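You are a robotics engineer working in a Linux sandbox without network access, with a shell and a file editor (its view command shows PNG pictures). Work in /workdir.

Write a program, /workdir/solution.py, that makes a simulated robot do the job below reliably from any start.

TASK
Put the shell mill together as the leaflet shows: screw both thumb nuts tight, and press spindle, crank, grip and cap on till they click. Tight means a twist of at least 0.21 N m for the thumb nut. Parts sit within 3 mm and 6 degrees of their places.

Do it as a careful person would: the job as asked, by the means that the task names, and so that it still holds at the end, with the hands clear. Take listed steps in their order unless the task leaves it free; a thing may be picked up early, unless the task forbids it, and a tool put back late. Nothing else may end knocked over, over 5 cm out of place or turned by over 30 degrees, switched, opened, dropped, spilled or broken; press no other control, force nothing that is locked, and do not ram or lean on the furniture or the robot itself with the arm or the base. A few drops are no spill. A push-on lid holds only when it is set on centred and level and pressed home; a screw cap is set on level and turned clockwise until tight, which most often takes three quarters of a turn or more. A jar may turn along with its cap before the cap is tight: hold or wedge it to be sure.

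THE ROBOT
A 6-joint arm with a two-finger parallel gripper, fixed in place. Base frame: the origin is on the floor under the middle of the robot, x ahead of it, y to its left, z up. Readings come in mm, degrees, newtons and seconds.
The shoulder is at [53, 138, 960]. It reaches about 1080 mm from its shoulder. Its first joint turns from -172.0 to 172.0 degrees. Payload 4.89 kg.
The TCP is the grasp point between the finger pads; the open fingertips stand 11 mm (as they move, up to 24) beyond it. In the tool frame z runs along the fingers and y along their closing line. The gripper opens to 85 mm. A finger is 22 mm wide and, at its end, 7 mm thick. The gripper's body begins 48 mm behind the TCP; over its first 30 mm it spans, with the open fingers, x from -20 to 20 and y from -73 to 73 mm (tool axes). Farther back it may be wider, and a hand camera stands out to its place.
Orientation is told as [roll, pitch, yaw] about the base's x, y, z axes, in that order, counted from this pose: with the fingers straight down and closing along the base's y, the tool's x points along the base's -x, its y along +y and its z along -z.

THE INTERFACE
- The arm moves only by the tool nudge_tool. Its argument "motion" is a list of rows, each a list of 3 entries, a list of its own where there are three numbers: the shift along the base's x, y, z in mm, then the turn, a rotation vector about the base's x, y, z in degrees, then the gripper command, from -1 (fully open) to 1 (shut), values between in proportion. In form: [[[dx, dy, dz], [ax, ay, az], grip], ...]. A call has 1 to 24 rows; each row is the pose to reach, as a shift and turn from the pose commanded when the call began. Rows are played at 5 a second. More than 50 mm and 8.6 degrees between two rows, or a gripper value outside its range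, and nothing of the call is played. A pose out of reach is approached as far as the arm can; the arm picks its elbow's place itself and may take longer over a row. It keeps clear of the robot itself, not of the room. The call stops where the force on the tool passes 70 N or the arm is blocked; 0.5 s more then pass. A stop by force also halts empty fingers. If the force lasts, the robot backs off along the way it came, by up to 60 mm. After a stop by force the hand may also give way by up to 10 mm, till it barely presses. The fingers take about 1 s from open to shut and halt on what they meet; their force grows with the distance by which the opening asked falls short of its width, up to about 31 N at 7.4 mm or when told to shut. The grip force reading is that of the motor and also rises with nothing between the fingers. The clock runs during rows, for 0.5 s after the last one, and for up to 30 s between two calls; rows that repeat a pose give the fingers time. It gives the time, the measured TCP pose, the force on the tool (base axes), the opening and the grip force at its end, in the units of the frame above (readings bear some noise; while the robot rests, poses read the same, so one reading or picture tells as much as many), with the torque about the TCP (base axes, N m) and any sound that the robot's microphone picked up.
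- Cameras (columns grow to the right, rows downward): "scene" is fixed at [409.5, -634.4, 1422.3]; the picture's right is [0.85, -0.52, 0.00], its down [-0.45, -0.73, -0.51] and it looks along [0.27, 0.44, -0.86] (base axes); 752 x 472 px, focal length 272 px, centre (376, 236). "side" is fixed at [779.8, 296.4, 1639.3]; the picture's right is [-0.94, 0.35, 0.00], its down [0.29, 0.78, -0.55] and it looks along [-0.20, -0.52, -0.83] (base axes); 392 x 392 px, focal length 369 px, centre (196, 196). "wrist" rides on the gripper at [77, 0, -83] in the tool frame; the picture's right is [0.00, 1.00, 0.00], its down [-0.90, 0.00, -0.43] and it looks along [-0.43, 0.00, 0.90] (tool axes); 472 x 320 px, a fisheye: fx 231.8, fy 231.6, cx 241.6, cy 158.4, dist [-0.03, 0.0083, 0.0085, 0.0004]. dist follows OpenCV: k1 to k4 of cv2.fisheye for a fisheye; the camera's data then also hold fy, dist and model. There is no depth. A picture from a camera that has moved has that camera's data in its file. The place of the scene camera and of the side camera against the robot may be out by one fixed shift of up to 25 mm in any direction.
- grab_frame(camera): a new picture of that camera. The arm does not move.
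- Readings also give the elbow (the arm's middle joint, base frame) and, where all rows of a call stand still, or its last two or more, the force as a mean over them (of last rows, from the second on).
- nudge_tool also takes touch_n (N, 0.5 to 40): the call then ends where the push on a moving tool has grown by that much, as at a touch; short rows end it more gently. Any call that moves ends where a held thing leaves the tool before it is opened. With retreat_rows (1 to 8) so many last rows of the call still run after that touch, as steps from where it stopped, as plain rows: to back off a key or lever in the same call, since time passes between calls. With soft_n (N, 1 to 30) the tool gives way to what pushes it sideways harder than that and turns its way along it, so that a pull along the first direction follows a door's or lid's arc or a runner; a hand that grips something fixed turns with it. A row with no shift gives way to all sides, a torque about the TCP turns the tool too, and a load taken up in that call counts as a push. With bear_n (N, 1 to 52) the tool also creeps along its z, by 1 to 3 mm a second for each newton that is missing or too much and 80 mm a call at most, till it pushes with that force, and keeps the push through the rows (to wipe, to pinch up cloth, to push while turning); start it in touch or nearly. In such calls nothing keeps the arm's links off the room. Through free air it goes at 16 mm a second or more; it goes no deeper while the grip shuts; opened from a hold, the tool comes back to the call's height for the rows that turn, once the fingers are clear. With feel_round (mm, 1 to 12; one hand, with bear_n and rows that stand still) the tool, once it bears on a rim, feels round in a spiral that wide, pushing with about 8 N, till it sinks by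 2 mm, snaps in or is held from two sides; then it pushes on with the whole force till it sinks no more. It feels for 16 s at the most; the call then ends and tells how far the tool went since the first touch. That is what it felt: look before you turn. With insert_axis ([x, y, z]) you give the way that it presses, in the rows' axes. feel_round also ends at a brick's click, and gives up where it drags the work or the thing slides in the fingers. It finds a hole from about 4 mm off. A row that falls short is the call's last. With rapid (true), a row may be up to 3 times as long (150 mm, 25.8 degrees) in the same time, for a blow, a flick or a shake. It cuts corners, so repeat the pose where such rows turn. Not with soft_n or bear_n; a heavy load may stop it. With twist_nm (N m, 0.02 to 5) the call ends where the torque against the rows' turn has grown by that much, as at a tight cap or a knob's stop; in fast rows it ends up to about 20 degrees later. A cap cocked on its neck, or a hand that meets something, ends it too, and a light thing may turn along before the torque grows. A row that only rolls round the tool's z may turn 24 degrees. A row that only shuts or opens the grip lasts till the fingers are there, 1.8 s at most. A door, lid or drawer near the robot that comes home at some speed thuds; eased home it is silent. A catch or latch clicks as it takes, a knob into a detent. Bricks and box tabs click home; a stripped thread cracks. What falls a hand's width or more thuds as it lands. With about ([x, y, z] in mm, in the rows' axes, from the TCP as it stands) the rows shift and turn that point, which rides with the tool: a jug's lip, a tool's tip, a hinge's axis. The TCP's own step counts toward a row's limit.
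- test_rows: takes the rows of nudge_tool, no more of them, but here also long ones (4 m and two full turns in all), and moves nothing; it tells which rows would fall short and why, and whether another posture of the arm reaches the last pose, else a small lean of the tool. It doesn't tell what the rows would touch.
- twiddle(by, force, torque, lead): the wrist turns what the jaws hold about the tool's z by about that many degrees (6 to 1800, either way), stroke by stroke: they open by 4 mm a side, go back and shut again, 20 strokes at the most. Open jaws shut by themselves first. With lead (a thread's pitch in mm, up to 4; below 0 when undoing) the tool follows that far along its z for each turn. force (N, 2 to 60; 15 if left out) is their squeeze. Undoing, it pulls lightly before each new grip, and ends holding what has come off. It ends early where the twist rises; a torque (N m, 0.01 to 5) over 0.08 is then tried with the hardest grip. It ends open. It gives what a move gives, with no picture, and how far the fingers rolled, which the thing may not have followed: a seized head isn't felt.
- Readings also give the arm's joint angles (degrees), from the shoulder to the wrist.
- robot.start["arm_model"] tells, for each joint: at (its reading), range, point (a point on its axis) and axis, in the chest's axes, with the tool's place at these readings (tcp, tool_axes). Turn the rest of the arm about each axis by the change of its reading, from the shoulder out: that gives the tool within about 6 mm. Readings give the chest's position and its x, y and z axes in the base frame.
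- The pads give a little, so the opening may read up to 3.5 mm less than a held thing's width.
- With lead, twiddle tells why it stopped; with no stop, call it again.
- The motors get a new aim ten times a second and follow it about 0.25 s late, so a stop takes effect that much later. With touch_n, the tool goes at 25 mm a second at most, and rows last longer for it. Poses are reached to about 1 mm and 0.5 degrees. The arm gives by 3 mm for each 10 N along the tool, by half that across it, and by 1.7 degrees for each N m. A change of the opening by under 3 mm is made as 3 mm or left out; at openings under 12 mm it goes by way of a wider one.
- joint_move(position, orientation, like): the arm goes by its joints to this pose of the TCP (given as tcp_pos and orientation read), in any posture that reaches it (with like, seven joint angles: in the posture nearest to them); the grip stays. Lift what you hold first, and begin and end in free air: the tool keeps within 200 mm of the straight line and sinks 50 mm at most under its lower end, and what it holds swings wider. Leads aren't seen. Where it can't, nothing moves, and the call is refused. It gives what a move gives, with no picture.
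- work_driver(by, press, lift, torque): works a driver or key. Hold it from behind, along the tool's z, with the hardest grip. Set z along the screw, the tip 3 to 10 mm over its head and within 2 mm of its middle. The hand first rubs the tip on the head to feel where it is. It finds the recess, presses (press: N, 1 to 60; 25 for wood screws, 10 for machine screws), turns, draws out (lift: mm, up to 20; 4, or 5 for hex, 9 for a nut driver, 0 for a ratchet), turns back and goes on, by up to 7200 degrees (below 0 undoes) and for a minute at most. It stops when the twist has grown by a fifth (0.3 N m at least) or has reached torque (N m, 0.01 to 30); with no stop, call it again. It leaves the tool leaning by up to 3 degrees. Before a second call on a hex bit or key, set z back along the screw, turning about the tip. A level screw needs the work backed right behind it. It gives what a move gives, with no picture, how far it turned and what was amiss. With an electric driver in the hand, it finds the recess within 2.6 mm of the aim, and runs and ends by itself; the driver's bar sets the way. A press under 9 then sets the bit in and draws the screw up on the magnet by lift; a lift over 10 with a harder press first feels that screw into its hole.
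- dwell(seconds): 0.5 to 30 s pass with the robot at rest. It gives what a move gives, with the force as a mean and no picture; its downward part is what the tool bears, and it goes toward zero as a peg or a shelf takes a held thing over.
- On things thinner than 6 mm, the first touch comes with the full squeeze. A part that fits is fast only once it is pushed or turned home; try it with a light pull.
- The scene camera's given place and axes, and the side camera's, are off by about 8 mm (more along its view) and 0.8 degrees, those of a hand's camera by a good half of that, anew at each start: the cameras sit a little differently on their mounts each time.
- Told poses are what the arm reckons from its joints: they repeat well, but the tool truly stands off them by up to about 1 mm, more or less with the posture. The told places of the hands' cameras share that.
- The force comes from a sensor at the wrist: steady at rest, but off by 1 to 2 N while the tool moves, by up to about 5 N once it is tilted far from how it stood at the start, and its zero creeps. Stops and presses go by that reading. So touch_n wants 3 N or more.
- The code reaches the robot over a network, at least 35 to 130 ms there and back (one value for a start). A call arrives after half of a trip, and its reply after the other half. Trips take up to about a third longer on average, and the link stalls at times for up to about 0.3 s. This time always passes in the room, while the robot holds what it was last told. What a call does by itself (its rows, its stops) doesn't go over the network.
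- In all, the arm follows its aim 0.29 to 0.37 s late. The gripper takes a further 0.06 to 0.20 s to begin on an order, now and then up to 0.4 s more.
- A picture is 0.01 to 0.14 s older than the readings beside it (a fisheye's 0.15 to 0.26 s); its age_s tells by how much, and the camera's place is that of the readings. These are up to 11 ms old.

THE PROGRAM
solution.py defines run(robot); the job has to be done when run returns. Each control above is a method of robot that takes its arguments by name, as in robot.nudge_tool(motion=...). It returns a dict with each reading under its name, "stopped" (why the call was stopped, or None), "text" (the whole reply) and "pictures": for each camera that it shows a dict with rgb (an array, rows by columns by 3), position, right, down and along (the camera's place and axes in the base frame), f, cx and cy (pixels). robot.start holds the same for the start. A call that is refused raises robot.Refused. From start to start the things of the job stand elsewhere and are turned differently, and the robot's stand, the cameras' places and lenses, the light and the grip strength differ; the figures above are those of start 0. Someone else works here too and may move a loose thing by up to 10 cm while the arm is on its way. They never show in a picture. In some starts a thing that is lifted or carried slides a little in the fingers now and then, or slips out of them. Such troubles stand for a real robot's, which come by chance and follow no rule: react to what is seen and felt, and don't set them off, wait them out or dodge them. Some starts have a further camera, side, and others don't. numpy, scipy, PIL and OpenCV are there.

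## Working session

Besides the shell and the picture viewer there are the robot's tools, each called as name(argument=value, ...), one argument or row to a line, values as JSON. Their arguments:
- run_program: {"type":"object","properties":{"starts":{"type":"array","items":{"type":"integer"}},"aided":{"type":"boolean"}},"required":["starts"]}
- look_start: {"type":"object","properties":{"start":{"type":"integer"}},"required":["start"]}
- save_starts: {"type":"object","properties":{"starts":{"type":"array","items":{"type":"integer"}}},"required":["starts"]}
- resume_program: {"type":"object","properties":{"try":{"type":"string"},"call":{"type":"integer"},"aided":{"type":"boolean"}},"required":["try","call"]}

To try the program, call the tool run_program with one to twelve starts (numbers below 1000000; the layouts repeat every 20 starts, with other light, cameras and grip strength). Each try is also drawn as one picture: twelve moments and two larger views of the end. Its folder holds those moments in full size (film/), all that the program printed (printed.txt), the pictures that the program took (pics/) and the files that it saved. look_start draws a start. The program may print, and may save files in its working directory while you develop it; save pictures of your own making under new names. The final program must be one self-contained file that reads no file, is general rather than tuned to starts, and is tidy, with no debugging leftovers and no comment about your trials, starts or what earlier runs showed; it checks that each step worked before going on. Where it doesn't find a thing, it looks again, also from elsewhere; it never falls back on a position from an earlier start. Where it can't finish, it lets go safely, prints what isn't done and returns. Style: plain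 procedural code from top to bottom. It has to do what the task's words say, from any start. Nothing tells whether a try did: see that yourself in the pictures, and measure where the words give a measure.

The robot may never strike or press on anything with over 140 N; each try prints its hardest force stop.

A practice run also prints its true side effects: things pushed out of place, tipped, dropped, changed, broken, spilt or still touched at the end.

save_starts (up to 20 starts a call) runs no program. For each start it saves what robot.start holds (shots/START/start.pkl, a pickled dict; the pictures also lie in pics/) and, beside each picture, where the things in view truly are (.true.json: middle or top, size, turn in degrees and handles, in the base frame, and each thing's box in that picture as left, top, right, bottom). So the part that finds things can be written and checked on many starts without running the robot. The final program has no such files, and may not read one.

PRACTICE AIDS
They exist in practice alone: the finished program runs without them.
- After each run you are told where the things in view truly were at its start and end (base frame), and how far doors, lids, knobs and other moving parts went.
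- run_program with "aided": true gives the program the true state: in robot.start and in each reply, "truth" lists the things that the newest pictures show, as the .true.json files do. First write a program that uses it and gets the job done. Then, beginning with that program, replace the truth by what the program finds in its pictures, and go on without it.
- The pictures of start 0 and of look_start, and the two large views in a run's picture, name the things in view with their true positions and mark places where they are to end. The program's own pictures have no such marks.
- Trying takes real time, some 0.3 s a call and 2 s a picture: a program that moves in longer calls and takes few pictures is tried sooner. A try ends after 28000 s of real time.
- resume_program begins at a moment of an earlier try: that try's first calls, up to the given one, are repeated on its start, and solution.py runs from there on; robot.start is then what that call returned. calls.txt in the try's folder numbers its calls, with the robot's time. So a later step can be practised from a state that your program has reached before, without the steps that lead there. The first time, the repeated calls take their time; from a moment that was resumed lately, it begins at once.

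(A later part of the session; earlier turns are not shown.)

run_program(
  starts=[60,61,62,63,64,65,66,67,68,69,70,71],
  aided=true,
)

```text
start 60: the program ran to its end; ended at 659 s after 311 calls; force stops 0; side effects: sm hopper on the floor; sm hopper is still touched; picture: runs/026_start60/film.png
truly, at the start (base frame, mm): mill drawer middle [698.0, 65.0, 775.0], turned -24.0 degrees; coil spring middle [531.0, -45.0, 756.0], turned -64.0 degrees; cone burr middle [493.0, -138.0, 764.0], turned 164.0 degrees; ring burr middle [891.0, -71.0, 751.0], turned 67.0 degrees; red hopper middle [460.0, -382.0, 773.0], turned -135.0 degrees; bridge bar middle [210.0, -409.0, 752.0], turned -62.0 degrees; blue spacer middle [355.0, -536.0, 762.0], turned 47.0 degrees; mill spindle middle [679.0, -184.0, 821.0], turned -135.0 degrees; thumb nut middle [432.0, -459.0, 757.0], turned -161.0 degrees; thumb nut middle [259.0, -284.0, 757.0], turned -122.0 degrees; crank arm middle [345.0, -265.0, 761.0], turned -87.0 degrees; crank grip middle [305.0, -397.0, 764.0], turned -146.0 degrees; spindle cap middle [818.0, -12.0, 749.0], turned 119.0 degrees; mill box middle [551.0, -255.0, 839.0], turned -135.0 degrees; white board middle [516.0, -219.0, 759.0], turned -135.0 degrees
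truly, at the end (base frame, mm): mill drawer middle [535.0, -238.0, 785.0], turned -135.0 degrees; coil spring middle [552.0, -255.0, 833.0], turned -99.0 degrees; cone burr middle [551.0, -255.0, 853.0], turned 158.0 degrees; ring burr middle [552.0, -254.0, 851.0], turned -110.0 degrees; red hopper middle [55.0, 174.0, 81.0], turned -142.0 degrees; bridge bar middle [210.0, -409.0, 752.0], turned -62.0 degrees; blue spacer middle [355.0, -536.0, 762.0], turned 47.0 degrees; mill spindle middle [552.0, -255.0, 886.0], turned -150.0 degrees; thumb nut middle [432.0, -459.0, 757.0], turned -161.0 degrees; thumb nut middle [259.0, -284.0, 757.0], turned -122.0 degrees; crank arm middle [345.0, -265.0, 761.0], turned -87.0 degrees; crank grip middle [309.0, -402.0, 764.0], turned -80.0 degrees; spindle cap middle [818.0, -12.0, 749.0], turned 119.0 degrees; mill box middle [552.0, -255.0, 839.0], turned -135.0 degrees; white board middle [516.0, -219.0, 759.0], turned -135.0 degrees
FAILED RuntimeError("Lost('the hopper was not found')") hopper from hopper

start 61: the program ran to its end; ended at 633 s after 303 calls; force stops 0; side effects: none; picture: runs/026_start61/film.png
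truly, at the start (base frame, mm): mill drawer middle [661.0, -111.0, 772.0], turned -23.0 degrees; coil spring middle [378.0, -187.0, 756.0], turned 75.0 degrees; cone burr middle [438.0, -174.0, 764.0], turned -63.0 degrees; ring burr middle [496.0, -55.0, 761.0], turned -95.0 degrees; red hopper middle [298.0, -576.0, 773.0], turned 70.0 degrees; bridge bar middle [240.0, -474.0, 755.0], turned -135.0 degrees; blue spacer middle [158.0, -661.0, 749.0], turned 132.0 degrees; mill spindle middle [537.0, -325.0, 821.0], turned -135.0 degrees; thumb nut middle [144.0, -634.0, 747.0], turned 51.0 degrees; thumb nut middle [188.0, -557.0, 757.0], turned -152.0 degrees; crank arm middle [156.0, -373.0, 756.0], turned -86.0 degrees; crank grip middle [110.0, -568.0, 764.0], turned 140.0 degrees; spindle cap middle [360.0, -282.0, 758.0], turned 74.0 degrees; mill box middle [410.0, -396.0, 839.0], turned -135.0 degrees; white board middle [375.0, -361.0, 759.0], turned -135.0 degrees
truly, at the end (base frame, mm): mill drawer middle [394.0, -379.0, 785.0], turned -135.0 degrees; coil spring middle [410.0, -397.0, 833.0], turned 101.0 degrees; cone burr middle [410.0, -396.0, 853.0], turned -68.0 degrees; ring burr middle [410.0, -396.0, 851.0], turned 56.0 degrees; red hopper middle [410.0, -396.0, 877.0], turned 13.0 degrees; bridge bar middle [410.0, -396.0, 905.0], turned -135.0 degrees; blue spacer middle [158.0, -661.0, 749.0], turned 132.0 degrees; mill spindle middle [410.0, -396.0, 886.0], turned -135.0 degrees; thumb nut middle [150.0, -636.0, 747.0], turned 56.0 degrees; thumb nut middle [174.0, -494.0, 757.0], turned -153.0 degrees; crank arm middle [156.0, -373.0, 756.0], turned -86.0 degrees; crank grip middle [113.0, -562.0, 764.0], turned 74.0 degrees;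 spindle cap middle [477.0, -235.0, 758.0], turned 101.0 degrees; straining cloth middle [154.0, -863.0, 760.0], its own corners [[171.0, -800.0, 741.0], [89.0, -860.0, 741.0], [114.0, -935.0, 741.0], [264.0, -837.0, 741.0]], 29% lying open; mill box middle [410.0, -396.0, 839.0], turned -135.0 degrees; white board middle [375.0, -361.0, 759.0], turned -135.0 degrees
FAILED RuntimeError("Trouble('the fingers have no room at the nut')") left nut from crank

start 62: the program ran to its end; ended at 1087 s after 495 calls; force stops 0; side effects: none; picture: runs/026_start62/film.png
truly, at the start (base frame, mm): mill drawer middle [699.0, -251.0, 775.0], turned -136.0 degrees; coil spring middle [801.0, -396.0, 746.0], turned -24.0 degrees; cone burr middle [532.0, -253.0, 764.0], turned 67.0 degrees; ring burr middle [441.0, -321.0, 761.0], turned 127.0 degrees; red hopper middle [443.0, -680.0, 773.0], turned 35.0 degrees; bridge bar middle [245.0, -708.0, 755.0], turned 128.0 degrees; blue spacer middle [341.0, -642.0, 762.0], turned -58.0 degrees; mill spindle middle [643.0, -431.0, 821.0], turned -135.0 degrees; thumb nut middle [388.0, -612.0, 757.0], turned 100.0 degrees; thumb nut middle [318.0, -782.0, 757.0], turned -59.0 degrees; crank arm middle [287.0, -494.0, 761.0], turned -100.0 degrees; crank grip middle [178.0, -590.0, 764.0], turned -13.0 degrees; spindle cap middle [842.0, -274.0, 749.0], turned -41.0 degrees; mill box middle [516.0, -502.0, 839.0], turned -135.0 degrees; white board middle [481.0, -467.0, 759.0], turned -135.0 degrees
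truly, at the end (base frame, mm): mill drawer middle [499.0, -485.0, 785.0], turned -135.0 degrees; cone burr middle [516.0, -502.0, 853.0], turned -22.0 degrees; ring burr middle [516.0, -502.0, 851.0], turned 134.0 degrees; red hopper middle [443.0, -680.0, 773.0], turned 35.0 degrees; bridge bar middle [245.0, -708.0, 755.0], turned 128.0 degrees; blue spacer middle [341.0, -642.0, 762.0], turned -58.0 degrees; mill spindle middle [516.0, -502.0, 886.0], turned -3.0 degrees; thumb nut middle [388.0, -612.0, 757.0], turned 100.0 degrees; thumb nut middle [318.0, -782.0, 757.0], turned -59.0 degrees; crank arm middle [287.0, -494.0, 761.0], turned -100.0 degrees; crank grip middle [178.0, -590.0, 764.0], turned -13.0 degrees; spindle cap middle [842.0, -274.0, 749.0], turned -41.0 degrees; mill box middle [516.0, -502.0, 839.0], turned -135.0 degrees; white board middle [481.0, -467.0, 759.0], turned -135.0 degrees; shell mill leaflet middle [720.0, -672.0, 873.0], turned -138.0 degrees
FAILED RuntimeError("Trouble('the fingers have no room at the ring')") ring from spindle

start 63: the program ran to its end; ended at 1238 s after 524 calls; force stops 0; side effects: sm hopper on the floor; sm ring was dropped, not set down; sm hopper was dropped, not set down; sm cone was dropped, not set down; picture: runs/026_start63/film.png
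truly, at the start (base frame, mm): mill drawer middle [685.0, -13.0, 772.0], turned -143.0 degrees; coil spring middle [334.0, -187.0, 746.0], turned -45.0 degrees; cone burr middle [799.0, -157.0, 754.0], turned 163.0 degrees; ring burr middle [675.0, -187.0, 761.0], turned -135.0 degrees; red hopper middle [335.0, -488.0, 773.0], turned 35.0 degrees; bridge bar middle [311.0, -403.0, 755.0], turned -135.0 degrees; blue spacer middle [156.0, -530.0, 749.0], turned 132.0 degrees; mill spindle middle [608.0, -255.0, 821.0], turned -135.0 degrees; thumb nut middle [210.0, -555.0, 747.0], turned 62.0 degrees; thumb nut middle [233.0, -295.0, 753.0], turned -124.0 degrees; crank arm middle [235.0, -389.0, 761.0], turned -139.0 degrees; crank grip middle [155.0, -432.0, 764.0], turned -39.0 degrees; spindle cap middle [462.0, -180.0, 758.0], turned -50.0 degrees
truly, at the end (base frame, mm): mill drawer middle [464.0, -308.0, 785.0], turned -135.0 degrees; coil spring middle [481.0, -325.0, 833.0], turned -74.0 degrees; cone burr middle [481.0, -325.0, 853.0], turned 179.0 degrees; ring burr middle [481.0, -326.0, 851.0], turned -52.0 degrees; red hopper middle [314.0, -153.0, 23.0], turned -18.0 degrees; bridge bar middle [311.0, -403.0, 755.0], turned -135.0 degrees; blue spacer middle [156.0, -530.0, 749.0], turned 132.0 degrees; mill spindle middle [481.0, -325.0, 886.0], turned 120.0 degrees; thumb nut middle [210.0, -555.0, 747.0], turned 62.0 degrees; thumb nut middle [232.0, -295.0, 753.0], turned -124.0 degrees; crank arm middle [235.0, -389.0, 761.0], turned -139.0 degrees; crank grip middle [151.0, -437.0, 764.0], turned -105.0 degrees; spindle cap middle [462.0, -180.0, 758.0], turned -50.0 degrees; white board middle [445.0, -290.0, 759.0], turned -135.0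 degrees; mill box middle [481.0, -325.0, 839.0], turned -135.0 degrees; shell mill leaflet middle [683.0, -510.0, 873.0], turned -142.0 degrees
FAILED RuntimeError("Lost('the hopper is not where it was seen')") hopper from spindle

start 64: the program ran to its end; ended at 449 s after 187 calls; force stops 0; side effects: none; picture: runs/026_start64/film.png
truly, at the start (base frame, mm): mill drawer middle [757.0, 69.0, 772.0], turned 94.0 degrees; coil spring middle [482.0, -165.0, 756.0], turned 30.0 degrees; cone burr middle [434.0, -89.0, 760.0], turned 4.0 degrees; ring burr middle [879.0, -60.0, 751.0], turned -128.0 degrees; red hopper middle [478.0, -397.0, 773.0], turned -158.0 degrees; bridge bar middle [382.0, -332.0, 755.0], turned -135.0 degrees; blue spacer middle [419.0, -460.0, 762.0], turned 1.0 degrees; mill spindle middle [679.0, -184.0, 821.0], turned -135.0 degrees; thumb nut middle [328.0, -501.0, 757.0], turned 158.0 degrees; thumb nut middle [278.0, -459.0, 757.0], turned -4.0 degrees; crank arm middle [350.0, -259.0, 761.0], turned 79.0 degrees; crank grip middle [195.0, -350.0, 763.0], turned -161.0 degrees; spindle cap middle [842.0, -22.0, 749.0], turned -33.0 degrees
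truly, at the end (base frame, mm): mill drawer middle [534.0, -238.0, 785.0], turned -135.0 degrees; coil spring middle [594.0, -247.0, 830.0], turned 123.0 degrees; cone burr middle [360.0, -135.0, 754.0], turned 165.0 degrees; ring burr middle [879.0, -60.0, 751.0], turned -128.0 degrees; red hopper middle [478.0, -397.0, 773.0], turned -158.0 degrees; bridge bar middle [382.0, -332.0, 755.0], turned -135.0 degrees; blue spacer middle [419.0, -460.0, 762.0], turned 1.0 degrees; mill spindle middle [552.0, -255.0, 886.0], turned -150.0 degrees; thumb nut middle [328.0, -501.0, 757.0], turned 158.0 degrees; thumb nut middle [278.0, -459.0, 757.0], turned -4.0 degrees; crank arm middle [350.0, -259.0, 761.0], turned 79.0 degrees; crank grip middle [194.0, -350.0, 763.0], turned -159.0 degrees; spindle cap middle [842.0, -22.0, 749.0], turned -33.0 degrees; mill box middle [552.0, -255.0, 839.0], turned -135.0 degrees; white board middle [516.0, -219.0, 759.0], turned -135.0 degrees; shell mill leaflet middle [781.0, -389.0, 873.0], turned -136.0 degrees
FAILED RuntimeError("Trouble('the fingers have no room at the spring')") spring from spring

start 65: the program ran to its end; ended at 358 s after 180 calls; force stops 0; side effects: none; picture: runs/026_start65/film.png
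truly, at the start (base frame, mm): mill drawer middle [674.0, -18.0, 773.0], turned 125.0 degrees; coil spring middle [431.0, -94.0, 746.0], turned -147.0 degrees; cone burr middle [399.0, -199.0, 764.0], turned -74.0 degrees; ring burr middle [808.0, -122.0, 751.0], turned -8.0 degrees; red hopper middle [272.0, -596.0, 773.0], turned -24.0 degrees; bridge bar middle [315.0, -385.0, 755.0], turned 40.0 degrees; blue spacer middle [228.0, -415.0, 762.0], turned -33.0 degrees; mill spindle middle [608.0, -255.0, 821.0], turned -135.0 degrees; thumb nut middle [190.0, -526.0, 752.0], turned -39.0 degrees; thumb nut middle [238.0, -496.0, 757.0], turned -18.0 degrees; crank arm middle [272.0, -343.0, 765.0], turned -135.0 degrees; crank grip middle [108.0, -419.0, 760.0], turned 143.0 degrees; spindle cap middle [752.0, -180.0, 758.0], turned 126.0 degrees; mill box middle [481.0, -325.0, 839.0], turned -135.0 degrees; white board middle [445.0, -290.0, 759.0], turned -135.0 degrees
truly, at the end (base frame, mm): mill drawer middle [464.0, -309.0, 785.0], turned -135.0 degrees; coil spring middle [431.0, -94.0, 746.0], turned -147.0 degrees; cone burr middle [488.0, -130.0, 764.0], turned -67.0 degrees; ring burr middle [808.0, -122.0, 751.0], turned -8.0 degrees; red hopper middle [272.0, -596.0, 773.0], turned -24.0 degrees; bridge bar middle [315.0, -385.0, 755.0], turned 40.0 degrees; blue spacer middle [228.0, -415.0, 762.0], turned -33.0 degrees; mill spindle middle [481.0, -325.0, 886.0], turned -134.0 degrees; thumb nut middle [190.0, -526.0, 752.0], turned -38.0 degrees; thumb nut middle [238.0, -496.0, 757.0], turned -18.0 degrees; crank arm middle [272.0, -343.0, 765.0], turned -135.0 degrees; crank grip middle [108.0, -419.0, 760.0], turned 142.0 degrees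; spindle cap middle [752.0, -180.0, 758.0], turned 126.0 degrees; white board middle [445.0, -290.0, 759.0], turned -135.0 degrees; mill box middle [481.0, -325.0, 839.0], turned -135.0 degrees
FAILED RuntimeError("Trouble('the spring could not be gripped')") spring from bar

start 66: the program ran to its end; ended at 633 s after 291 calls; force stops 0; side effects: sm hopper on the floor; picture: runs/026_start66/film.png
truly, at the start (base frame, mm): mill drawer middle [699.0, -105.0, 775.0], turned -135.0 degrees; coil spring middle [564.0, -146.0, 756.0], turned 100.0 degrees; cone burr middle [491.0, -233.0, 764.0], turned 63.0 degrees; ring burr middle [763.0, -23.0, 756.0], turned -49.0 degrees; red hopper middle [467.0, -513.0, 773.0], turned -150.0 degrees; bridge bar middle [384.0, -473.0, 755.0], turned 48.0 degrees; blue spacer middle [303.0, -535.0, 762.0], turned -37.0 degrees; mill spindle middle [714.0, -290.0, 821.0], turned -135.0 degrees; thumb nut middle [397.0, -576.0, 757.0], turned -26.0 degrees; thumb nut middle [342.0, -435.0, 757.0], turned 32.0 degrees; crank arm middle [312.0, -359.0, 756.0], turned -153.0 degrees; crank grip middle [416.0, -634.0, 764.0], turned -150.0 degrees; spindle cap middle [883.0, -146.0, 749.0], turned -141.0 degrees; mill box middle [587.0, -361.0, 839.0], turned -135.0 degrees; white board middle [552.0, -325.0, 759.0], turned -135.0 degrees
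truly, at the end (base frame, mm): mill drawer middle [570.0, -344.0, 785.0], turned -135.0 degrees; coil spring middle [588.0, -360.0, 833.0], turned 93.0 degrees; cone burr middle [587.0, -360.0, 853.0], turned 156.0 degrees; ring burr middle [587.0, -361.0, 851.0], turned 46.0 degrees; red hopper middle [232.0, 254.0, 23.0], turned 84.0 degrees; bridge bar middle [384.0, -473.0, 755.0], turned 48.0 degrees; blue spacer middle [303.0, -535.0, 762.0], turned -37.0 degrees; mill spindle middle [587.0, -361.0, 886.0], turned -150.0 degrees; thumb nut middle [397.0, -576.0, 757.0], turned -26.0 degrees; thumb nut middle [342.0, -435.0, 757.0], turned 32.0 degrees; crank arm middle [311.0, -359.0, 755.0], turned -153.0 degrees; crank grip middle [416.0, -634.0, 764.0], turned -150.0 degrees; spindle cap middle [883.0, -146.0, 749.0], turned -141.0 degrees; straining cloth middle [331.0, -828.0, 760.0], its own corners [[347.0, -764.0, 741.0], [265.0, -824.0, 741.0], [291.0, -900.0, 741.0], [440.0, -802.0, 741.0]], 29% lying open; mill box middle [587.0, -361.0, 839.0], turned -135.0 degrees; white board middle [552.0, -325.0, 759.0], turned -135.0 degrees
FAILED RuntimeError("Lost('the hopper was not found')") hopper from hopper

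start 67: the program ran to its end; ended at 1441 s after 720 calls; force stops 1, the hardest at 70 N; side effects: none; picture: runs/026_start67/film.png
truly, at the start (base frame, mm): mill drawer middle [671.0, -39.0, 775.0], turned -19.0 degrees; coil spring middle [794.0, -207.0, 756.0], turned -147.0 degrees; cone burr middle [756.0, -173.0, 764.0], turned -56.0 degrees; ring burr middle [513.0, -131.0, 761.0], turned 132.0 degrees; red hopper middle [424.0, -488.0, 773.0], turned -135.0 degrees; bridge bar middle [321.0, -658.0, 751.0], turned -40.0 degrees; blue spacer middle [242.0, -479.0, 762.0], turned -115.0 degrees; mill spindle middle [643.0, -290.0, 821.0], turned -135.0 degrees; thumb nut middle [368.0, -574.0, 757.0], turned -5.0 degrees; thumb nut middle [344.0, -519.0, 757.0], turned 117.0 degrees; crank arm middle [310.0, -405.0, 761.0], turned 30.0 degrees; crank grip middle [146.0, -455.0, 760.0], turned 99.0 degrees; spindle cap middle [727.0, -205.0, 758.0], turned 40.0 degrees; mill box middle [516.0, -361.0, 839.0], turned -135.0 degrees; white board middle [481.0, -325.0, 759.0], turned -135.0 degrees
truly, at the end (base frame, mm): mill drawer middle [499.0, -344.0, 785.0], turned -135.0 degrees; coil spring middle [517.0, -361.0, 833.0], turned 72.0 degrees; cone burr middle [517.0, -360.0, 853.0], turned -147.0 degrees; ring burr middle [516.0, -360.0, 851.0], turned 80.0 degrees; red hopper middle [518.0, -360.0, 877.0], turned 149.0 degrees; bridge bar middle [516.0, -360.0, 905.0], turned -135.0 degrees; blue spacer middle [517.0, -360.0, 922.0], turned -66.0 degrees; mill spindle middle [516.0, -360.0, 886.0], turned -134.0 degrees; thumb nut middle [424.0, -193.0, 764.0], turned -20.0 degrees; thumb nut middle [553.0,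 -324.0, 924.0], turned 49.0 degrees; crank arm middle [484.0, -393.0, 949.0], turned -135.0 degrees; crank grip middle [452.0, -426.0, 966.0], turned 164.0 degrees; spindle cap middle [517.0, -361.0, 956.0], turned 22.0 degrees; mill box middle [517.0, -360.0, 839.0], turned -135.0 degrees; white board middle [481.0, -325.0, 759.0], turned -135.0 degrees; shell mill leaflet middle [776.0, -471.0, 873.0], turned -130.0 degrees
ALL DONE from left nut

start 68: the program ran to its end; ended at 1305 s after 647 calls; force stops 0; side effects: none; picture: runs/026_start68/film.png
truly, at the start (base frame, mm): mill drawer middle [617.0, -88.0, 775.0], turned 57.0 degrees; coil spring middle [719.0, -331.0, 746.0], turned 46.0 degrees; cone burr middle [824.0, -229.0, 754.0], turned 3.0 degrees; ring burr middle [423.0, -257.0, 761.0], turned 152.0 degrees; red hopper middle [365.0, -600.0, 773.0], turned 134.0 degrees; bridge bar middle [338.0, -477.0, 755.0], turned 45.0 degrees; blue spacer middle [271.0, -689.0, 752.0], turned 67.0 degrees; mill spindle middle [608.0, -325.0, 821.0], turned -135.0 degrees; thumb nut middle [281.0, -445.0, 757.0], turned 61.0 degrees; thumb nut middle [224.0, -562.0, 757.0], turned -158.0 degrees; crank arm middle [193.0, -396.0, 756.0], turned -104.0 degrees; crank grip middle [287.0, -631.0, 764.0], turned -70.0 degrees; spindle cap middle [780.0, -151.0, 749.0], turned -70.0 degrees; mill box middle [481.0, -396.0, 839.0], turned -135.0 degrees; white board middle [445.0, -361.0, 759.0], turned -135.0 degrees
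truly, at the end (base frame, mm): mill drawer middle [464.0, -379.0, 785.0], turned -135.0 degrees; cone burr middle [481.0, -397.0, 853.0], turned 67.0 degrees; ring burr middle [481.0, -396.0, 851.0], turned 154.0 degrees; red hopper middle [481.0, -395.0, 877.0], turned 88.0 degrees; bridge bar middle [482.0, -396.0, 905.0], turned -135.0 degrees; blue spacer middle [481.0, -396.0, 922.0], turned 82.0 degrees; mill spindle middle [481.0, -396.0, 886.0], turned -135.0 degrees; thumb nut middle [518.0, -360.0, 924.0], turned 11.0 degrees; thumb nut middle [224.0, -562.0, 757.0], turned -158.0 degrees; crank arm middle [449.0, -429.0, 949.0], turned -135.0 degrees; crank grip middle [416.0, -462.0, 966.0], turned -72.0 degrees; spindle cap middle [481.0, -396.0, 955.0], turned -110.0 degrees; mill box middle [481.0, -396.0, 839.0], turned -135.0 degrees; white board middle [446.0, -361.0, 759.0], turned -135.0 degrees; shell mill leaflet middle [645.0, -649.0, 873.0], turned -144.0 degrees
ALL DONE from spacer

start 69: the program ran to its end; ended at 1125 s after 536 calls; force stops 0; side effects: sm bridge was dropped, not set down; sm crank was dropped, not set down; sm hopper was dropped, not set down; sm ring was dropped, not set down; picture: runs/026_start69/film.png
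truly, at the start (base frame, mm): mill drawer middle [629.0, -35.0, 775.0], turned -135.0 degrees; coil spring middle [633.0, -373.0, 746.0], turned -39.0 degrees; cone burr middle [444.0, -106.0, 764.0], turned 78.0 degrees; ring burr middle [787.0, -139.0, 761.0], turned 4.0 degrees; red hopper middle [404.0, -460.0, 773.0], turned -119.0 degrees; bridge bar middle [346.0, -355.0, 755.0], turned -135.0 degrees; blue spacer middle [158.0, -448.0, 749.0], turned -53.0 degrees; mill spindle middle [643.0, -219.0, 821.0], turned -135.0 degrees; thumb nut middle [212.0, -342.0, 757.0], turned 171.0 degrees; thumb nut middle [299.0, -575.0, 747.0], turned 134.0 degrees; crank arm middle [307.0, -308.0, 765.0], turned -135.0 degrees; crank grip middle [232.0, -390.0, 764.0], turned 126.0 degrees; spindle cap middle [503.0, -53.0, 758.0], turned -94.0 degrees; mill box middle [516.0, -290.0, 839.0], turned -135.0 degrees; white board middle [481.0, -255.0, 759.0], turned -135.0 degrees
truly, at the end (base frame, mm): mill drawer middle [499.0, -273.0, 785.0], turned -135.0 degrees; coil spring middle [516.0, -289.0, 833.0], turned -76.0 degrees; cone burr middle [516.0, -290.0, 853.0], turned 67.0 degrees; ring burr middle [517.0, -290.0, 851.0], turned 124.0 degrees; red hopper middle [517.0, -291.0, 877.0], turned 77.0 degrees; bridge bar middle [517.0, -290.0, 905.0], turned -135.0 degrees; blue spacer middle [516.0, -290.0, 922.0], turned -52.0 degrees; mill spindle middle [516.0, -290.0, 886.0], turned -150.0 degrees; thumb nut middle [553.0, -253.0, 924.0], turned 121.0 degrees; thumb nut middle [528.0, -231.0, 831.0], turned 32.0 degrees; crank arm middle [484.0, -322.0, 949.0], turned -135.0 degrees; crank grip middle [237.0, -386.0, 764.0], turned 60.0 degrees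; spindle cap middle [503.0, -53.0, 758.0], turned -94.0 degrees; mill box middle [516.0, -290.0, 839.0], turned -135.0 degrees; white board middle [481.0, -255.0, 759.0], turned -135.0 degrees; shell mill leaflet middle [702.0, -536.0, 873.0], turned -140.0 degrees
FAILED RuntimeError("Trouble('there is no place to look from')") grip from ring

start 70: the program ran to its end; ended at 1608 s after 812 calls; force stops 0; side effects: sm cone was dropped, not set down; sm bridge was dropped, not set down; sm ring was dropped, not set down; sm crank was dropped, not set down; sm hopper was dropped, not set down; picture: runs/026_start70/film.png
truly, at the start (base frame, mm): mill drawer middle [837.0, -254.0, 770.0], turned -106.0 degrees; coil spring middle [593.0, -215.0, 756.0], turned -12.0 degrees; cone burr middle [692.0, -293.0, 764.0], turned 114.0 degrees; ring burr middle [645.0, -170.0, 761.0], turned -22.0 degrees; red hopper middle [445.0, -668.0, 773.0], turned -94.0 degrees; bridge bar middle [282.0, -619.0, 755.0], turned -161.0 degrees; blue spacer middle [135.0, -637.0, 749.0], turned -42.0 degrees; mill spindle middle [643.0, -431.0, 821.0], turned -135.0 degrees; thumb nut middle [355.0, -764.0, 757.0], turned -33.0 degrees; thumb nut middle [301.0, -721.0, 757.0], turned 142.0 degrees; crank arm middle [253.0, -504.0, 758.0], turned -92.0 degrees; crank grip middle [381.0, -567.0, 764.0], turned -4.0 degrees; spindle cap middle [461.0, -346.0, 758.0], turned 164.0 degrees; mill box middle [516.0, -502.0, 839.0], turned -135.0 degrees; white board middle [481.0, -467.0, 759.0], turned -135.0 degrees
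truly, at the end (base frame, mm): mill drawer middle [499.0, -485.0, 785.0], turned -135.0 degrees; coil spring middle [516.0, -503.0, 833.0], turned -57.0 degrees; cone burr middle [516.0, -502.0, 853.0], turned -176.0 degrees; ring burr middle [517.0, -502.0, 851.0], turned 116.0 degrees; red hopper middle [517.0, -501.0, 877.0], turned -147.0 degrees; bridge bar middle [516.0, -503.0, 905.0], turned 45.0 degrees; blue spacer middle [516.0, -502.0, 922.0], turned -137.0 degrees; mill spindle middle [516.0, -502.0, 886.0], turned -135.0 degrees; thumb nut middle [553.0, -465.0, 924.0], turned -83.0 degrees; thumb nut middle [570.0, -304.0, 757.0], turned -101.0 degrees; crank arm middle [484.0, -534.0, 949.0], turned -135.0 degrees; crank grip middle [451.0, -567.0, 966.0], turned 152.0 degrees; spindle cap middle [516.0, -502.0, 956.0], turned -65.0 degrees; mill box middle [516.0, -502.0, 839.0], turned -135.0 degrees; shell mill leaflet middle [697.0, -668.0, 873.0], turned -134.0 degrees; white board middle [481.0, -467.0, 759.0], turned -135.0 degrees
ALL DONE from spring

start 71: the program ran to its end; ended at 1010 s after 487 calls; force stops 0; side effects: none; picture: runs/026_start71/film.png
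truly, at the start (base frame, mm): mill drawer middle [596.0, -10.0, 774.0], turned -68.0 degrees; coil spring middle [450.0, -120.0, 756.0], turned -174.0 degrees; cone burr middle [376.0, -199.0, 764.0], turned 142.0 degrees; ring burr middle [680.0, -194.0, 761.0], turned -42.0 degrees; red hopper middle [306.0, -525.0, 773.0], turned 47.0 degrees; bridge bar middle [276.0, -438.0, 755.0], turned -135.0 degrees; blue spacer middle [196.0, -364.0, 762.0], turned -60.0 degrees; mill spindle middle [573.0, -290.0, 821.0], turned -135.0 degrees; thumb nut middle [163.0, -536.0, 757.0], turned -45.0 degrees; thumb nut middle [241.0, -564.0, 757.0], turned -123.0 degrees; crank arm middle [237.0, -379.0, 765.0], turned -135.0 degrees; crank grip middle [84.0, -467.0, 764.0], turned 49.0 degrees; spindle cap middle [742.0, -144.0, 749.0], turned 2.0 degrees; mill box middle [445.0, -361.0, 839.0], turned -135.0 degrees; white board middle [410.0, -325.0, 759.0], turned -135.0 degrees; shell mill leaflet middle [615.0, -611.0, 873.0], turned -128.0 degrees
truly, at the end (base frame, mm): mill drawer middle [430.0, -342.0, 785.0], turned -135.0 degrees; coil spring middle [445.0, -361.0, 833.0], turned 164.0 degrees; cone burr middle [445.0, -361.0, 853.0], turned 158.0 degrees; ring burr middle [446.0, -360.0, 851.0], turned -34.0 degrees; red hopper middle [447.0, -361.0, 877.0], turned -21.0 degrees; bridge bar middle [446.0, -361.0, 905.0], turned 45.0 degrees; blue spacer middle [445.0, -346.0, 873.0], turned 96.0 degrees; mill spindle middle [446.0, -361.0, 886.0], turned -134.0 degrees; thumb nut middle [494.0, -289.0, 764.0], turned 64.0 degrees; thumb nut middle [482.0, -324.0, 924.0], turned -170.0 degrees; crank arm middle [237.0, -379.0, 765.0], turned -135.0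 degrees; crank grip middle [84.0, -467.0, 763.0], turned 50.0 degrees; spindle cap middle [742.0, -144.0, 749.0], turned 2.0 degrees; straining cloth middle [190.0, -828.0, 760.0], its own corners [[206.0, -764.0, 741.0], [124.0, -824.0, 741.0], [150.0, -900.0, 741.0], [299.0, -802.0, 741.0]], 29% lying open; shell mill leaflet middle [615.0, -611.0, 873.0], turned -128.0 degrees
FAILED RuntimeError("Trouble('the fingers have no room at the spacer')") spacer from hopper
```

```bash
cd /workdir && cat src/a_geom.py src/b_models.py src/c_fit.py
```

```text
"""Puts the shell mill together: finds each part with the hand camera, fits its shape, and sets it in its place.

Lengths are in mm and angles in degrees.  A pose is a 4 x 4 matrix.  The mill's frame has its origin under the
middle of the mill, x to the right, y to the back and z up.  A part's frame stands as the part does in the mill.
"""
from itertools import product
from types import SimpleNamespace

import cv2
import numpy as np
from numpy.linalg import inv, norm
from scipy.ndimage import maximum_filter1d, median_filter
from scipy.spatial.transform import Rotation

W = SimpleNamespace()  # what is known of the robot and the table


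class Trouble(Exception):
    """A step did not work."""


class Lost(Trouble):
    """A thing is not where it was thought to be."""


# ---------------------------------------------------------------- poses

DOWN = np.diag([-1.0, 1.0, -1.0, 1.0])
UP = np.array([0.0, 0.0, 1.0])


def shift(x=0.0, y=0.0, z=0.0):
    pose = np.eye(4)
    pose[:3, 3] = x, y, z
    return pose


def turn(x=0.0, y=0.0, z=0.0):
    pose = np.eye(4)
    pose[:3, :3] = cv2.Rodrigues(np.radians([float(x), float(y), float(z)]))[0]
    return pose


def apply(pose, points):
    return np.asarray(points, float) @ pose[:3, :3].T + pose[:3, 3]


def unit(vectors):
    return vectors / (norm(vectors, axis=-1, keepdims=True) + 1e-12)


def rotvec(pose):
    return Rotation.from_matrix(pose[..., :3, :3]).as_rotvec(degrees=True)


def about(point, motion):
    """The motion, made round a point."""
    return shift(*point) @ motion @ shift(*-np.asarray(point, float))


def tilt(pose):
    return np.degrees(np.arccos(np.clip(pose[2, 2], -1, 1)))


def heading(vector):
    return np.degrees(np.arctan2(vector[1], vector[0]))


def hand(yaw, lean=0.0):
    """The fingers down, the hand leaning towards yaw; a lean above zero raises the camera."""
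    return turn(z=yaw) @ turn(y=lean) @ DOWN


def line(start, end, step, angle_step=7.0):
    """Evenly spaced poses from one pose to another."""
    way, swing = end[:3, 3] - start[:3, 3], rotvec(end @ inv(start))
    count = int(max(1, np.ceil(norm(way) / step), np.ceil(norm(swing) / angle_step)))
    return [shift(*way * s) @ about(start[:3, 3], turn(*swing * s)) @ start for s in np.arange(1, count + 1) / count]


# ---------------------------------------------------------------- shapes

def lathe(profile, at=np.eye(4), sides=24):
    """A turned solid from its closed profile of (radius, height)."""
    angles = np.arange(sides) * 2 * np.pi / sides
    grow = 2 / (1 + np.cos(np.pi / sides))
    corners = [(grow * r * np.cos(a), grow * r * np.sin(a), z) for r, z in profile for a in angles]
    rings = [np.arange(sides) + sides * (i % len(profile)) for i in range(len(profile) + 1)]
    faces = [np.stack([a, np.roll(a, -1), np.roll(b, -1), b], 1) for a, b in zip(rings, rings[1:])]
    return apply(at, corners), np.vstack(faces)


def tube(inner, outer, low, high, at=np.eye(4), sides=24):
    return lathe([(inner, low), (outer, low), (outer, high), (inner, high)], at, sides)


def block(xs, ys, zs):
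    faces = [(0, 1, 3, 2), (4, 6, 7, 5), (0, 4, 5, 1), (2, 3, 7, 6), (0, 2, 6, 4), (1, 5, 7, 3)]
    return np.array(list(product(sorted(xs), sorted(ys), sorted(zs))), float), np.array(faces)


def mesh(*solids):
    """Joins solids, and lists each edge with its two faces."""
    firsts = np.cumsum([0] + [len(corners) for corners, _ in solids])
    corners = np.vstack([corners for corners, _ in solids])
    faces = np.vstack([faces + first for (_, faces), first in zip(solids, firsts)])
    normals = np.cross(corners[faces[:, 2]] - corners[faces[:, 0]], corners[faces[:, 3]] - corners[faces[:, 1]])
    real = norm(normals, axis=1) > 1e-6
    faces, normals = faces[real], unit(normals[real])
    sides = {}
    for number, face in enumerate(faces):
        for ends in zip(face, np.roll(face, 1)):
            sides.setdefault(tuple(sorted(ends)), []).append(number)
    edges = np.array([[*ends, *pair] for ends, pair in sides.items() if len(pair) == 2])
    low, high = corners.min(0), corners.max(0)
    return SimpleNamespace(corners=corners, faces=faces, normals=normals, edges=edges, middle=(low + high) / 2,
                           size=high - low, sharp=np.sum(normals[edges[:, 2]] * normals[edges[:, 3]], 1) < 0.6)


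def skin(shape, step):
    """Points all over a shape."""
    points = []
    for a, b, c, d in shape.corners[shape.faces]:
        s = np.linspace(0, 1, int(max(norm(b - a), norm(c - d)) / step) + 2)[:, None, None]
        t = np.linspace(0, 1, int(norm(d - a) / step) + 2)[None, :, None]
        points.append(((a + s * (b - a)) * (1 - t) + (d + s * (c - d)) * t).reshape(-1, 3))
    points = np.vstack(points)
    return points[np.unique(np.round(points / (0.7 * step)), axis=0, return_index=True)[1]]


POST_X, POST_TOP = 52.0, 178.0
MILL = mesh(block((-78, 78), (-78, 78), (0, 10)), block((-66, 66), (-60, 64), (62.5, 74)),
            block((-62, -48), (-60, 60), (10, 62.5)), block((48, 62), (-60, 60), (10, 62.5)),
            lathe([(20, 74), (33, 74), (33, 104), (25.6, 104), (25.6, 90), (20, 90)], sides=32),
            *[tube(0, 4, 74, POST_TOP, shift(x), 12) for x in (-POST_X, POST_X)])
corners, faces = block((-210, 210), (-96, 96), (0, 265))
LEAFLET = mesh((corners * np.where(corners[:, 2:] > 0, [1, 0.01, 1], 1), faces))
SHAPES = {
    'drawer': mesh(block((-53.5, 53.5), (-44, -36), (0, 50)), block((-45, 45), (-36, 64), (0, 4)),
                   block((-45, -41), (-36, 64), (0, 44)), block((41, 45), (-36, 64), (0, 44)),
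                   block((-45, 45), (60, 64), (0, 44)),
                   lathe([(0, 44), (4, 44), (4, 54), (9, 54), (9, 63.5), (0, 63.5)], shift(z=27) @ turn(x=90), 12)),
    'spindle': mesh(lathe([(0, 0), (3.3, 0), (5, 2), (5, 140), (3.3, 142), (0, 142)], sides=16)),
    'spring': mesh(tube(6.5, 8, 0, 12)),
    'cone': mesh(lathe([(5.7, 0), (15.7, 0), (15.7, 8.5), (8.4, 22.5), (8.4, 28.2), (5.7, 28.2)])),
    'ring': mesh(lathe([(17.5, 0), (22.9, 0), (22.9, 22.5), (20.4, 22.5)], sides=32)),
    'hopper': mesh(lathe([(25, 0), (28.3, 0), (28.3, 11.5), (43, 33.5), (43, 46), (40, 46), (40, 35), (25, 12)], sides=40)),
    'bar': mesh(block((-66, 66), (-11, 11), (0, 10)),
                *[tube(r, r + 0.01, -0.01, 10.01, shift(x), 16) for r, x in ((5.1, -POST_X), (6.0, 0), (5.1, POST_X))]),
    'nut': mesh(lathe([(4.4, 0), (6.6, 0), (6.6, 4.4), (13.2, 4.4), (13.2, 14.5), (4.4, 14.5)])),
    'spacer': mesh(tube(6.2, 9.9, 0, 23.2)),
    'crank': mesh(tube(5.5, 12, 0, 12), block((9.7, 83.5), (-7, 7), (0.01, 9)), tube(0, 11, 0, 12, shift(92)),
                  tube(0, 3, 12, 30, shift(92), 12)),
    'cap': mesh(lathe([(5.4, 0), (10, 0), (10, 11), (9.2, 12), (9.1, 15.6), (5, 16.7), (0, 17), (0, 12), (5.4, 12)])),
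    'grip': mesh(lathe([(3.5, 0), (11, 0), (11, 19.5), (14.8, 25), (14.8, 33), (12.5, 37), (7, 39.5), (0, 40),
                        (0, 19), (3.5, 19)])),
    'holder': mesh(block((-18, 18), (-18, 18), (0, 28))),  # the block in which the spindle stands
    'mill': MILL,
}
SKINS = {kind: skin(shape, 2.5) for kind, shape in SHAPES.items()}

# The steps of the leaflet: each part, and where it ends in the mill's frame.
PLACES = {'drawer': shift(0, -24, 10), 'spindle': shift(z=64), 'spring': shift(z=77), 'cone': shift(z=89),
          'ring': shift(z=90), 'hopper': shift(z=104), 'bar': shift(z=150), 'left nut': shift(-POST_X, 0, 160),
          'right nut': shift(POST_X, 0, 160), 'spacer': shift(z=160), 'crank': shift(z=183),
          'grip': shift(92, 0, 195), 'cap': shift(z=195)}

# Heights over a part's seat: where it first meets the mill, down to which it is led, and under which it counts as on.
ENTRIES = {'spindle': (13, -1, 7), 'spring': (129, 28, 40), 'cone': (117, 0, 8), 'ring': (116, 6.5, 9),
           'hopper': (102, -2, 4), 'bar': (56, -2, 4), 'nut': (18, 5, 12.5), 'spacer': (46, -2, 5), 'crank': (23, -1, 6),
           'grip': (18, -1, 6), 'cap': (11, -1, 6)}
EITHER_WAY_UP = ('spring', 'spacer', 'bar')
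SNUG, TIGHT = [0.27], [0.44, 0.37, 0.3]  # N m at which a stroke ends; the nut keeps some 0.15 less, and needs 0.21
LEAD, THREAD = 1.25, 2150  # a nut's way in one turn, and the degrees from its first touch to its seat


def kind_of(name):
    return name.split()[-1]


def fingertip(width):
    """How far the fingertips stand beyond the TCP at this opening."""
    return 24.5 - 56 * (1 - np.sqrt(1 - (width / 114.3 - 0.087) ** 2))


def gripper(width, spare=0.0):
    """The fingers and their links in the tool's frame."""
    tip, half, solids = fingertip(width) + spare, width / 2, []
    for side in (-1, 1):
        solids += [block((-11 - spare, 11 + spare), (side * (half - spare), side * (half + 7 + spare)), (tip - 38, tip)),
                   block((-8, 8), (side * (half + 7), side * (half + 14)), (tip - 40, tip - 14)),
                   block((-19, 19), (side * max(half - 2, 0), side * (half + 27)), (-48, tip - 40))]
    return solids


def hand_points(width):
    """Points all over the hand and its camera, in the tool's frame."""
    span = 55 + 18 * width / 85
    body = mesh(block((-20, 20), (-span, span), (-85, -48)), tube(0, 44, -170, -80, sides=12),
                block((30, 70), (-12, 12), (-135, -100)), block((60, 108), (-24, 24), (-125, -70)))
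    return np.vstack([skin(mesh(*gripper(width)), 5.0), skin(body, 16.0)])


# ---------------------------------------------------------------- fitting shapes to pictures

CAMERA = shift(77.0, 0.0, -83.4) @ turn(y=-25.5) @ turn(z=90)  # the hand camera in the tool's frame, as told


def edge_field(image):
    """For each pixel: how plain an edge runs there (0 to 1), as a vector at twice the angle of its normal."""
    x, y = [cv2.Sobel(image, -1, *order, scale=0.125) for order in ((1, 0), (0, 1))]
    field = np.dstack([np.sum(x * x - y * y, 2), np.sum(2 * x * y, 2)])
    strength = np.sqrt(norm(field, axis=2))
    level = 0.75 * cv2.dilate(strength, np.ones((3, 3))) + 0.25 * strength
    plain = np.clip((strength - 2) / 10, 0, 1) * (strength / (level + 1e-6)) ** 2
    return (unit(field) * plain[..., None]).astype(np.float32)


def make_view(picture):
    told = np.eye(4)
    told[:3] = np.stack([picture[key] for key in ('right', 'down', 'along', 'position')], 1)
    told[:3, :3] = Rotation.from_matrix(told[:3, :3]).as_matrix()
    image = picture['rgb'].astype(np.float32)
    return SimpleNamespace(image=image, edges=edge_field(image), told=told, pose=told @ W.mount, lens=picture,
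                           tool=told @ inv(CAMERA), screens=[])


def project(view, points):
    """Where points of the base frame lie in the picture."""
    local = (points - view.pose[:3, 3]) @ view.pose[:3, :3]
    lens = view.lens
    if lens.get('model') != 'fisheye':
        return local[..., :2] / np.maximum(local[..., 2:], 1e-3) * lens['f'] + [lens['cx'], lens['cy']]
    radius = np.hypot(local[..., 0], local[..., 1]) + 1e-9
    angle = np.arctan2(radius, local[..., 2])
    bent = angle * np.polyval([*lens['dist'][::-1], 1.0], angle ** 2)
    return local[..., :2] * (bent / radius)[..., None] * [lens['f'], lens['fy']] + [lens['cx'], lens['cy']]


def in_picture(view, pixels):
    rows, columns = view.image.shape[:2]
    inside = np.all((pixels > 3) & (pixels < [columns - 4, rows - 4]), -1)
    if view.lens.get('model') == 'fisheye':
        inside &= norm(pixels - [view.lens['cx'], view.lens['cy']], axis=-1) < 235
    return inside


def facing(shape, eye):
    return np.sum(shape.normals * (eye - shape.corners[shape.faces[:, 0]]), 1) > 0


def hidden(shape, points, eye):
    """Which points the shape hides from the eye, all in the shape's frame."""
    front = facing(shape, eye)
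    corners, normals, rays = shape.corners[shape.faces[front]] - eye, shape.normals[front], points - eye
    walls = np.cross(corners, np.roll(corners, -1, 1))
    within = np.ones((len(points), len(corners)), bool)
    for side in range(4):
        within &= rays @ walls[:, side].T <= 1e-6
    share = np.sum(normals * corners[:, 0], 1) / np.minimum(rays @ normals.T, -1e-9)
    return np.any(within & (share < 1 - 1.2 / norm(rays, axis=1)[:, None]), 1)


def screened(view, points, screens=()):
    """Which points of the base frame the hand or other known things hide in this view."""
    out = np.zeros(len(points), bool)
    for shape, pose in [*view.screens, *screens]:
        back = inv(pose)
        out |= hidden(shape, apply(back, points), apply(back, view.pose[:3, 3]))
    return out


def outline(shape, pose, view, screens=(), spacing=2.5):
    """Points on the edges that the view should show, their directions, and which lie on the silhouette."""
    eye = apply(inv(pose), view.pose[:3, 3])
    front = facing(shape, eye)
    a, b = front[shape.edges[:, 2]], front[shape.edges[:, 3]]
    shown = (a != b) | (a & shape.sharp)
    starts, ends = shape.corners[shape.edges[shown, 0]], shape.corners[shape.edges[shown, 1]]
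    lengths = norm(unit(ends - eye) - unit(starts - eye), axis=1) * view.lens['f'] + 1e-9
    total = np.cumsum(lengths)
    marks = np.arange(spacing / 2, total[-1], max(spacing, total[-1] / 700))
    i = np.searchsorted(total, marks)
    points = ends[i] - (ends - starts)[i] * ((total[i] - marks) / lengths[i])[:, None]
    seen = ~hidden(shape, points, eye)
    points = apply(pose, points)
    seen &= in_picture(view, project(view, points))
    seen[seen] = ~screened(view, points[seen], screens)
    return points[seen], unit(ends - starts)[i][seen] @ pose[:3, :3].T, (a != b)[shown][i][seen]


def across_edges(view, points, directions):
    """For points on edges: their pixels, how those move with the points, and the way across each edge (x, y)."""
    pixels, *moved = project(view, points + 0.1 * np.eye(4, 3, -1)[:, None])
    slopes = (np.stack(moved, 2) - pixels[..., None]) / 0.1
    return pixels, slopes, (unit(np.einsum('nij,nj->ni', slopes, directions))[:, ::-1] * [1, -1]).T


def find_edges(view, points, directions, reach):
    """Searches across each model edge.  Gives the miss in pixels, its weight and its slope by the point's place."""
    pixels, slopes, (x, y) = across_edges(view, points, directions)
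    across, along = np.stack([x, y], 1), np.stack([-y, x], 1)
    steps = np.arange(-np.ceil(reach) - 1, np.ceil(reach) + 1.1, 0.5)
    grid = pixels[:, None] + steps[:, None] * across[:, None]
    colours = sum(cv2.remap(view.image, (grid + k * along[:, None]).astype(np.float32), None, cv2.INTER_CUBIC)
                  for k in (-1, 0, 1)) / 3
    colours = np.maximum(colours, 1.0)
    colours = colours ** 2 / (colours.mean((1, 2), keepdims=True) + 0.6 * colours.max((1, 2), keepdims=True))  # as light
    contrast = norm(colours[:, 2:] - colours[:, :-2], axis=2)
    left, middle, right, steps = contrast[:, :-2], contrast[:, 1:-1], contrast[:, 2:], steps[2:-2]
    merit = (middle >= left) * (middle >= right) * np.minimum(middle, 60) * np.exp(-0.5 * (steps / (0.6 * reach)) ** 2)
    best = np.arange(len(points)), merit.argmax(1)
    miss = steps[best[1]] + 0.25 * (left - right)[best] / np.minimum((left - 2 * middle + right)[best], -1e-6)
    weight = (merit[best] > 0) * np.clip((middle[best] - 4) / 16, 0, 1)
    return np.where(weight > 0, miss, 0), weight, np.einsum('ni,nij->nj', across, slopes)


def fit(shape, pose, views, spread=(10, 10, 10, 20, 20, 20), axes=np.eye(4), reaches=(5, 4, 3, 2, 1.5), screens=(),
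        guess=None):
    """Moves a pose till the shape's edges lie on those in the views.  Gives it, and the share of edges found.

    spread says how far (mm, degrees) it may well lie from the guess, along and round the given axes.
    """
    guess = pose if guess is None else guess
    frame = np.kron(np.eye(2), axes[:3, :3].T) / np.array(spread, float)[:, None]
    share = 0.0
    for reach in reaches:
        middle, rows, misses, weights = apply(pose, shape.middle), [], [], []
        for view in views:
            points, directions, _ = outline(shape, pose, view, screens)
            if len(points) > 3:
                miss, weight, slope = find_edges(view, points, directions, reach)
                rows.append(np.hstack([slope, np.radians(np.cross(points - middle, slope))]))
                misses.append(miss)
                weights.append(weight)
        if not rows:
            return pose, 0.0
        rows, misses, weights = np.vstack(rows), np.concatenate(misses), np.concatenate(weights)
        off = np.r_[middle - apply(guess, shape.middle), rotvec(pose @ inv(guess))]
        step = np.zeros(6)
        for _ in range(5):
            trusted = rows.T * weights / (1 + ((misses - rows @ step) / (reach / 3)) ** 2)
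            step = np.linalg.solve(trusted @ rows + frame.T @ frame, trusted @ misses - frame.T @ frame @ off)
        pose = shift(*step[:3]) @ about(middle, turn(*step[3:])) @ pose
        share = np.mean(np.sqrt(weights) * np.exp(-0.5 * ((misses - rows @ step) / 0.7) ** 2))
    return pose, share


def calibrate(views, reaches):
    """Fits the mill's place and the hand camera's true seat on its mount to several views at once."""
    for reach in reaches:
        rows, misses, weights = [], [], []
        for view in views:
            view.pose = view.told @ W.mount
            points, directions, _ = outline(MILL, W.mill, view)
            above = apply(inv(W.mill), points)[:, 2] > 12
            miss, weight, slope = find_edges(view, points[above], directions[above], reach)
            axes, rays = view.pose[:3, :3], points[above] - view.pose[:3, 3]
            swing = np.cross(points[above] - W.mill[:3, 3], slope)[:, 2:]
            rows.append(np.hstack([slope, np.radians(swing), -slope @ axes, -np.radians(np.cross(rays, slope)) @ axes]))
            misses.append(miss)
            weights.append(weight)
        rows, misses, weights = np.vstack(rows), np.concatenate(misses), np.concatenate(weights)
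        stiffness = np.diag(1 / np.array([50, 50, 50, 20, 2, 2, 2, 0.2, 0.2, 0.2]) ** 2)
        off = np.r_[np.zeros(4), W.mount[:3, 3], rotvec(W.mount)]
        step = np.zeros(10)
        for _ in range(6):
            trusted = rows.T * weights / (1 + ((misses - rows @ step) / (reach / 3)) ** 2)
            step = np.linalg.solve(trusted @ rows + stiffness, trusted @ misses - stiffness @ off)
        W.mill = shift(*step[:3]) @ W.mill @ turn(z=step[3])
        W.mount = W.mount @ shift(*step[4:7]) @ turn(*step[7:])
    for view in views:
        view.pose = view.told @ W.mount
    return np.mean(np.sqrt(weights) * np.exp(-0.5 * ((misses - rows @ step) / 0.7) ** 2))
```

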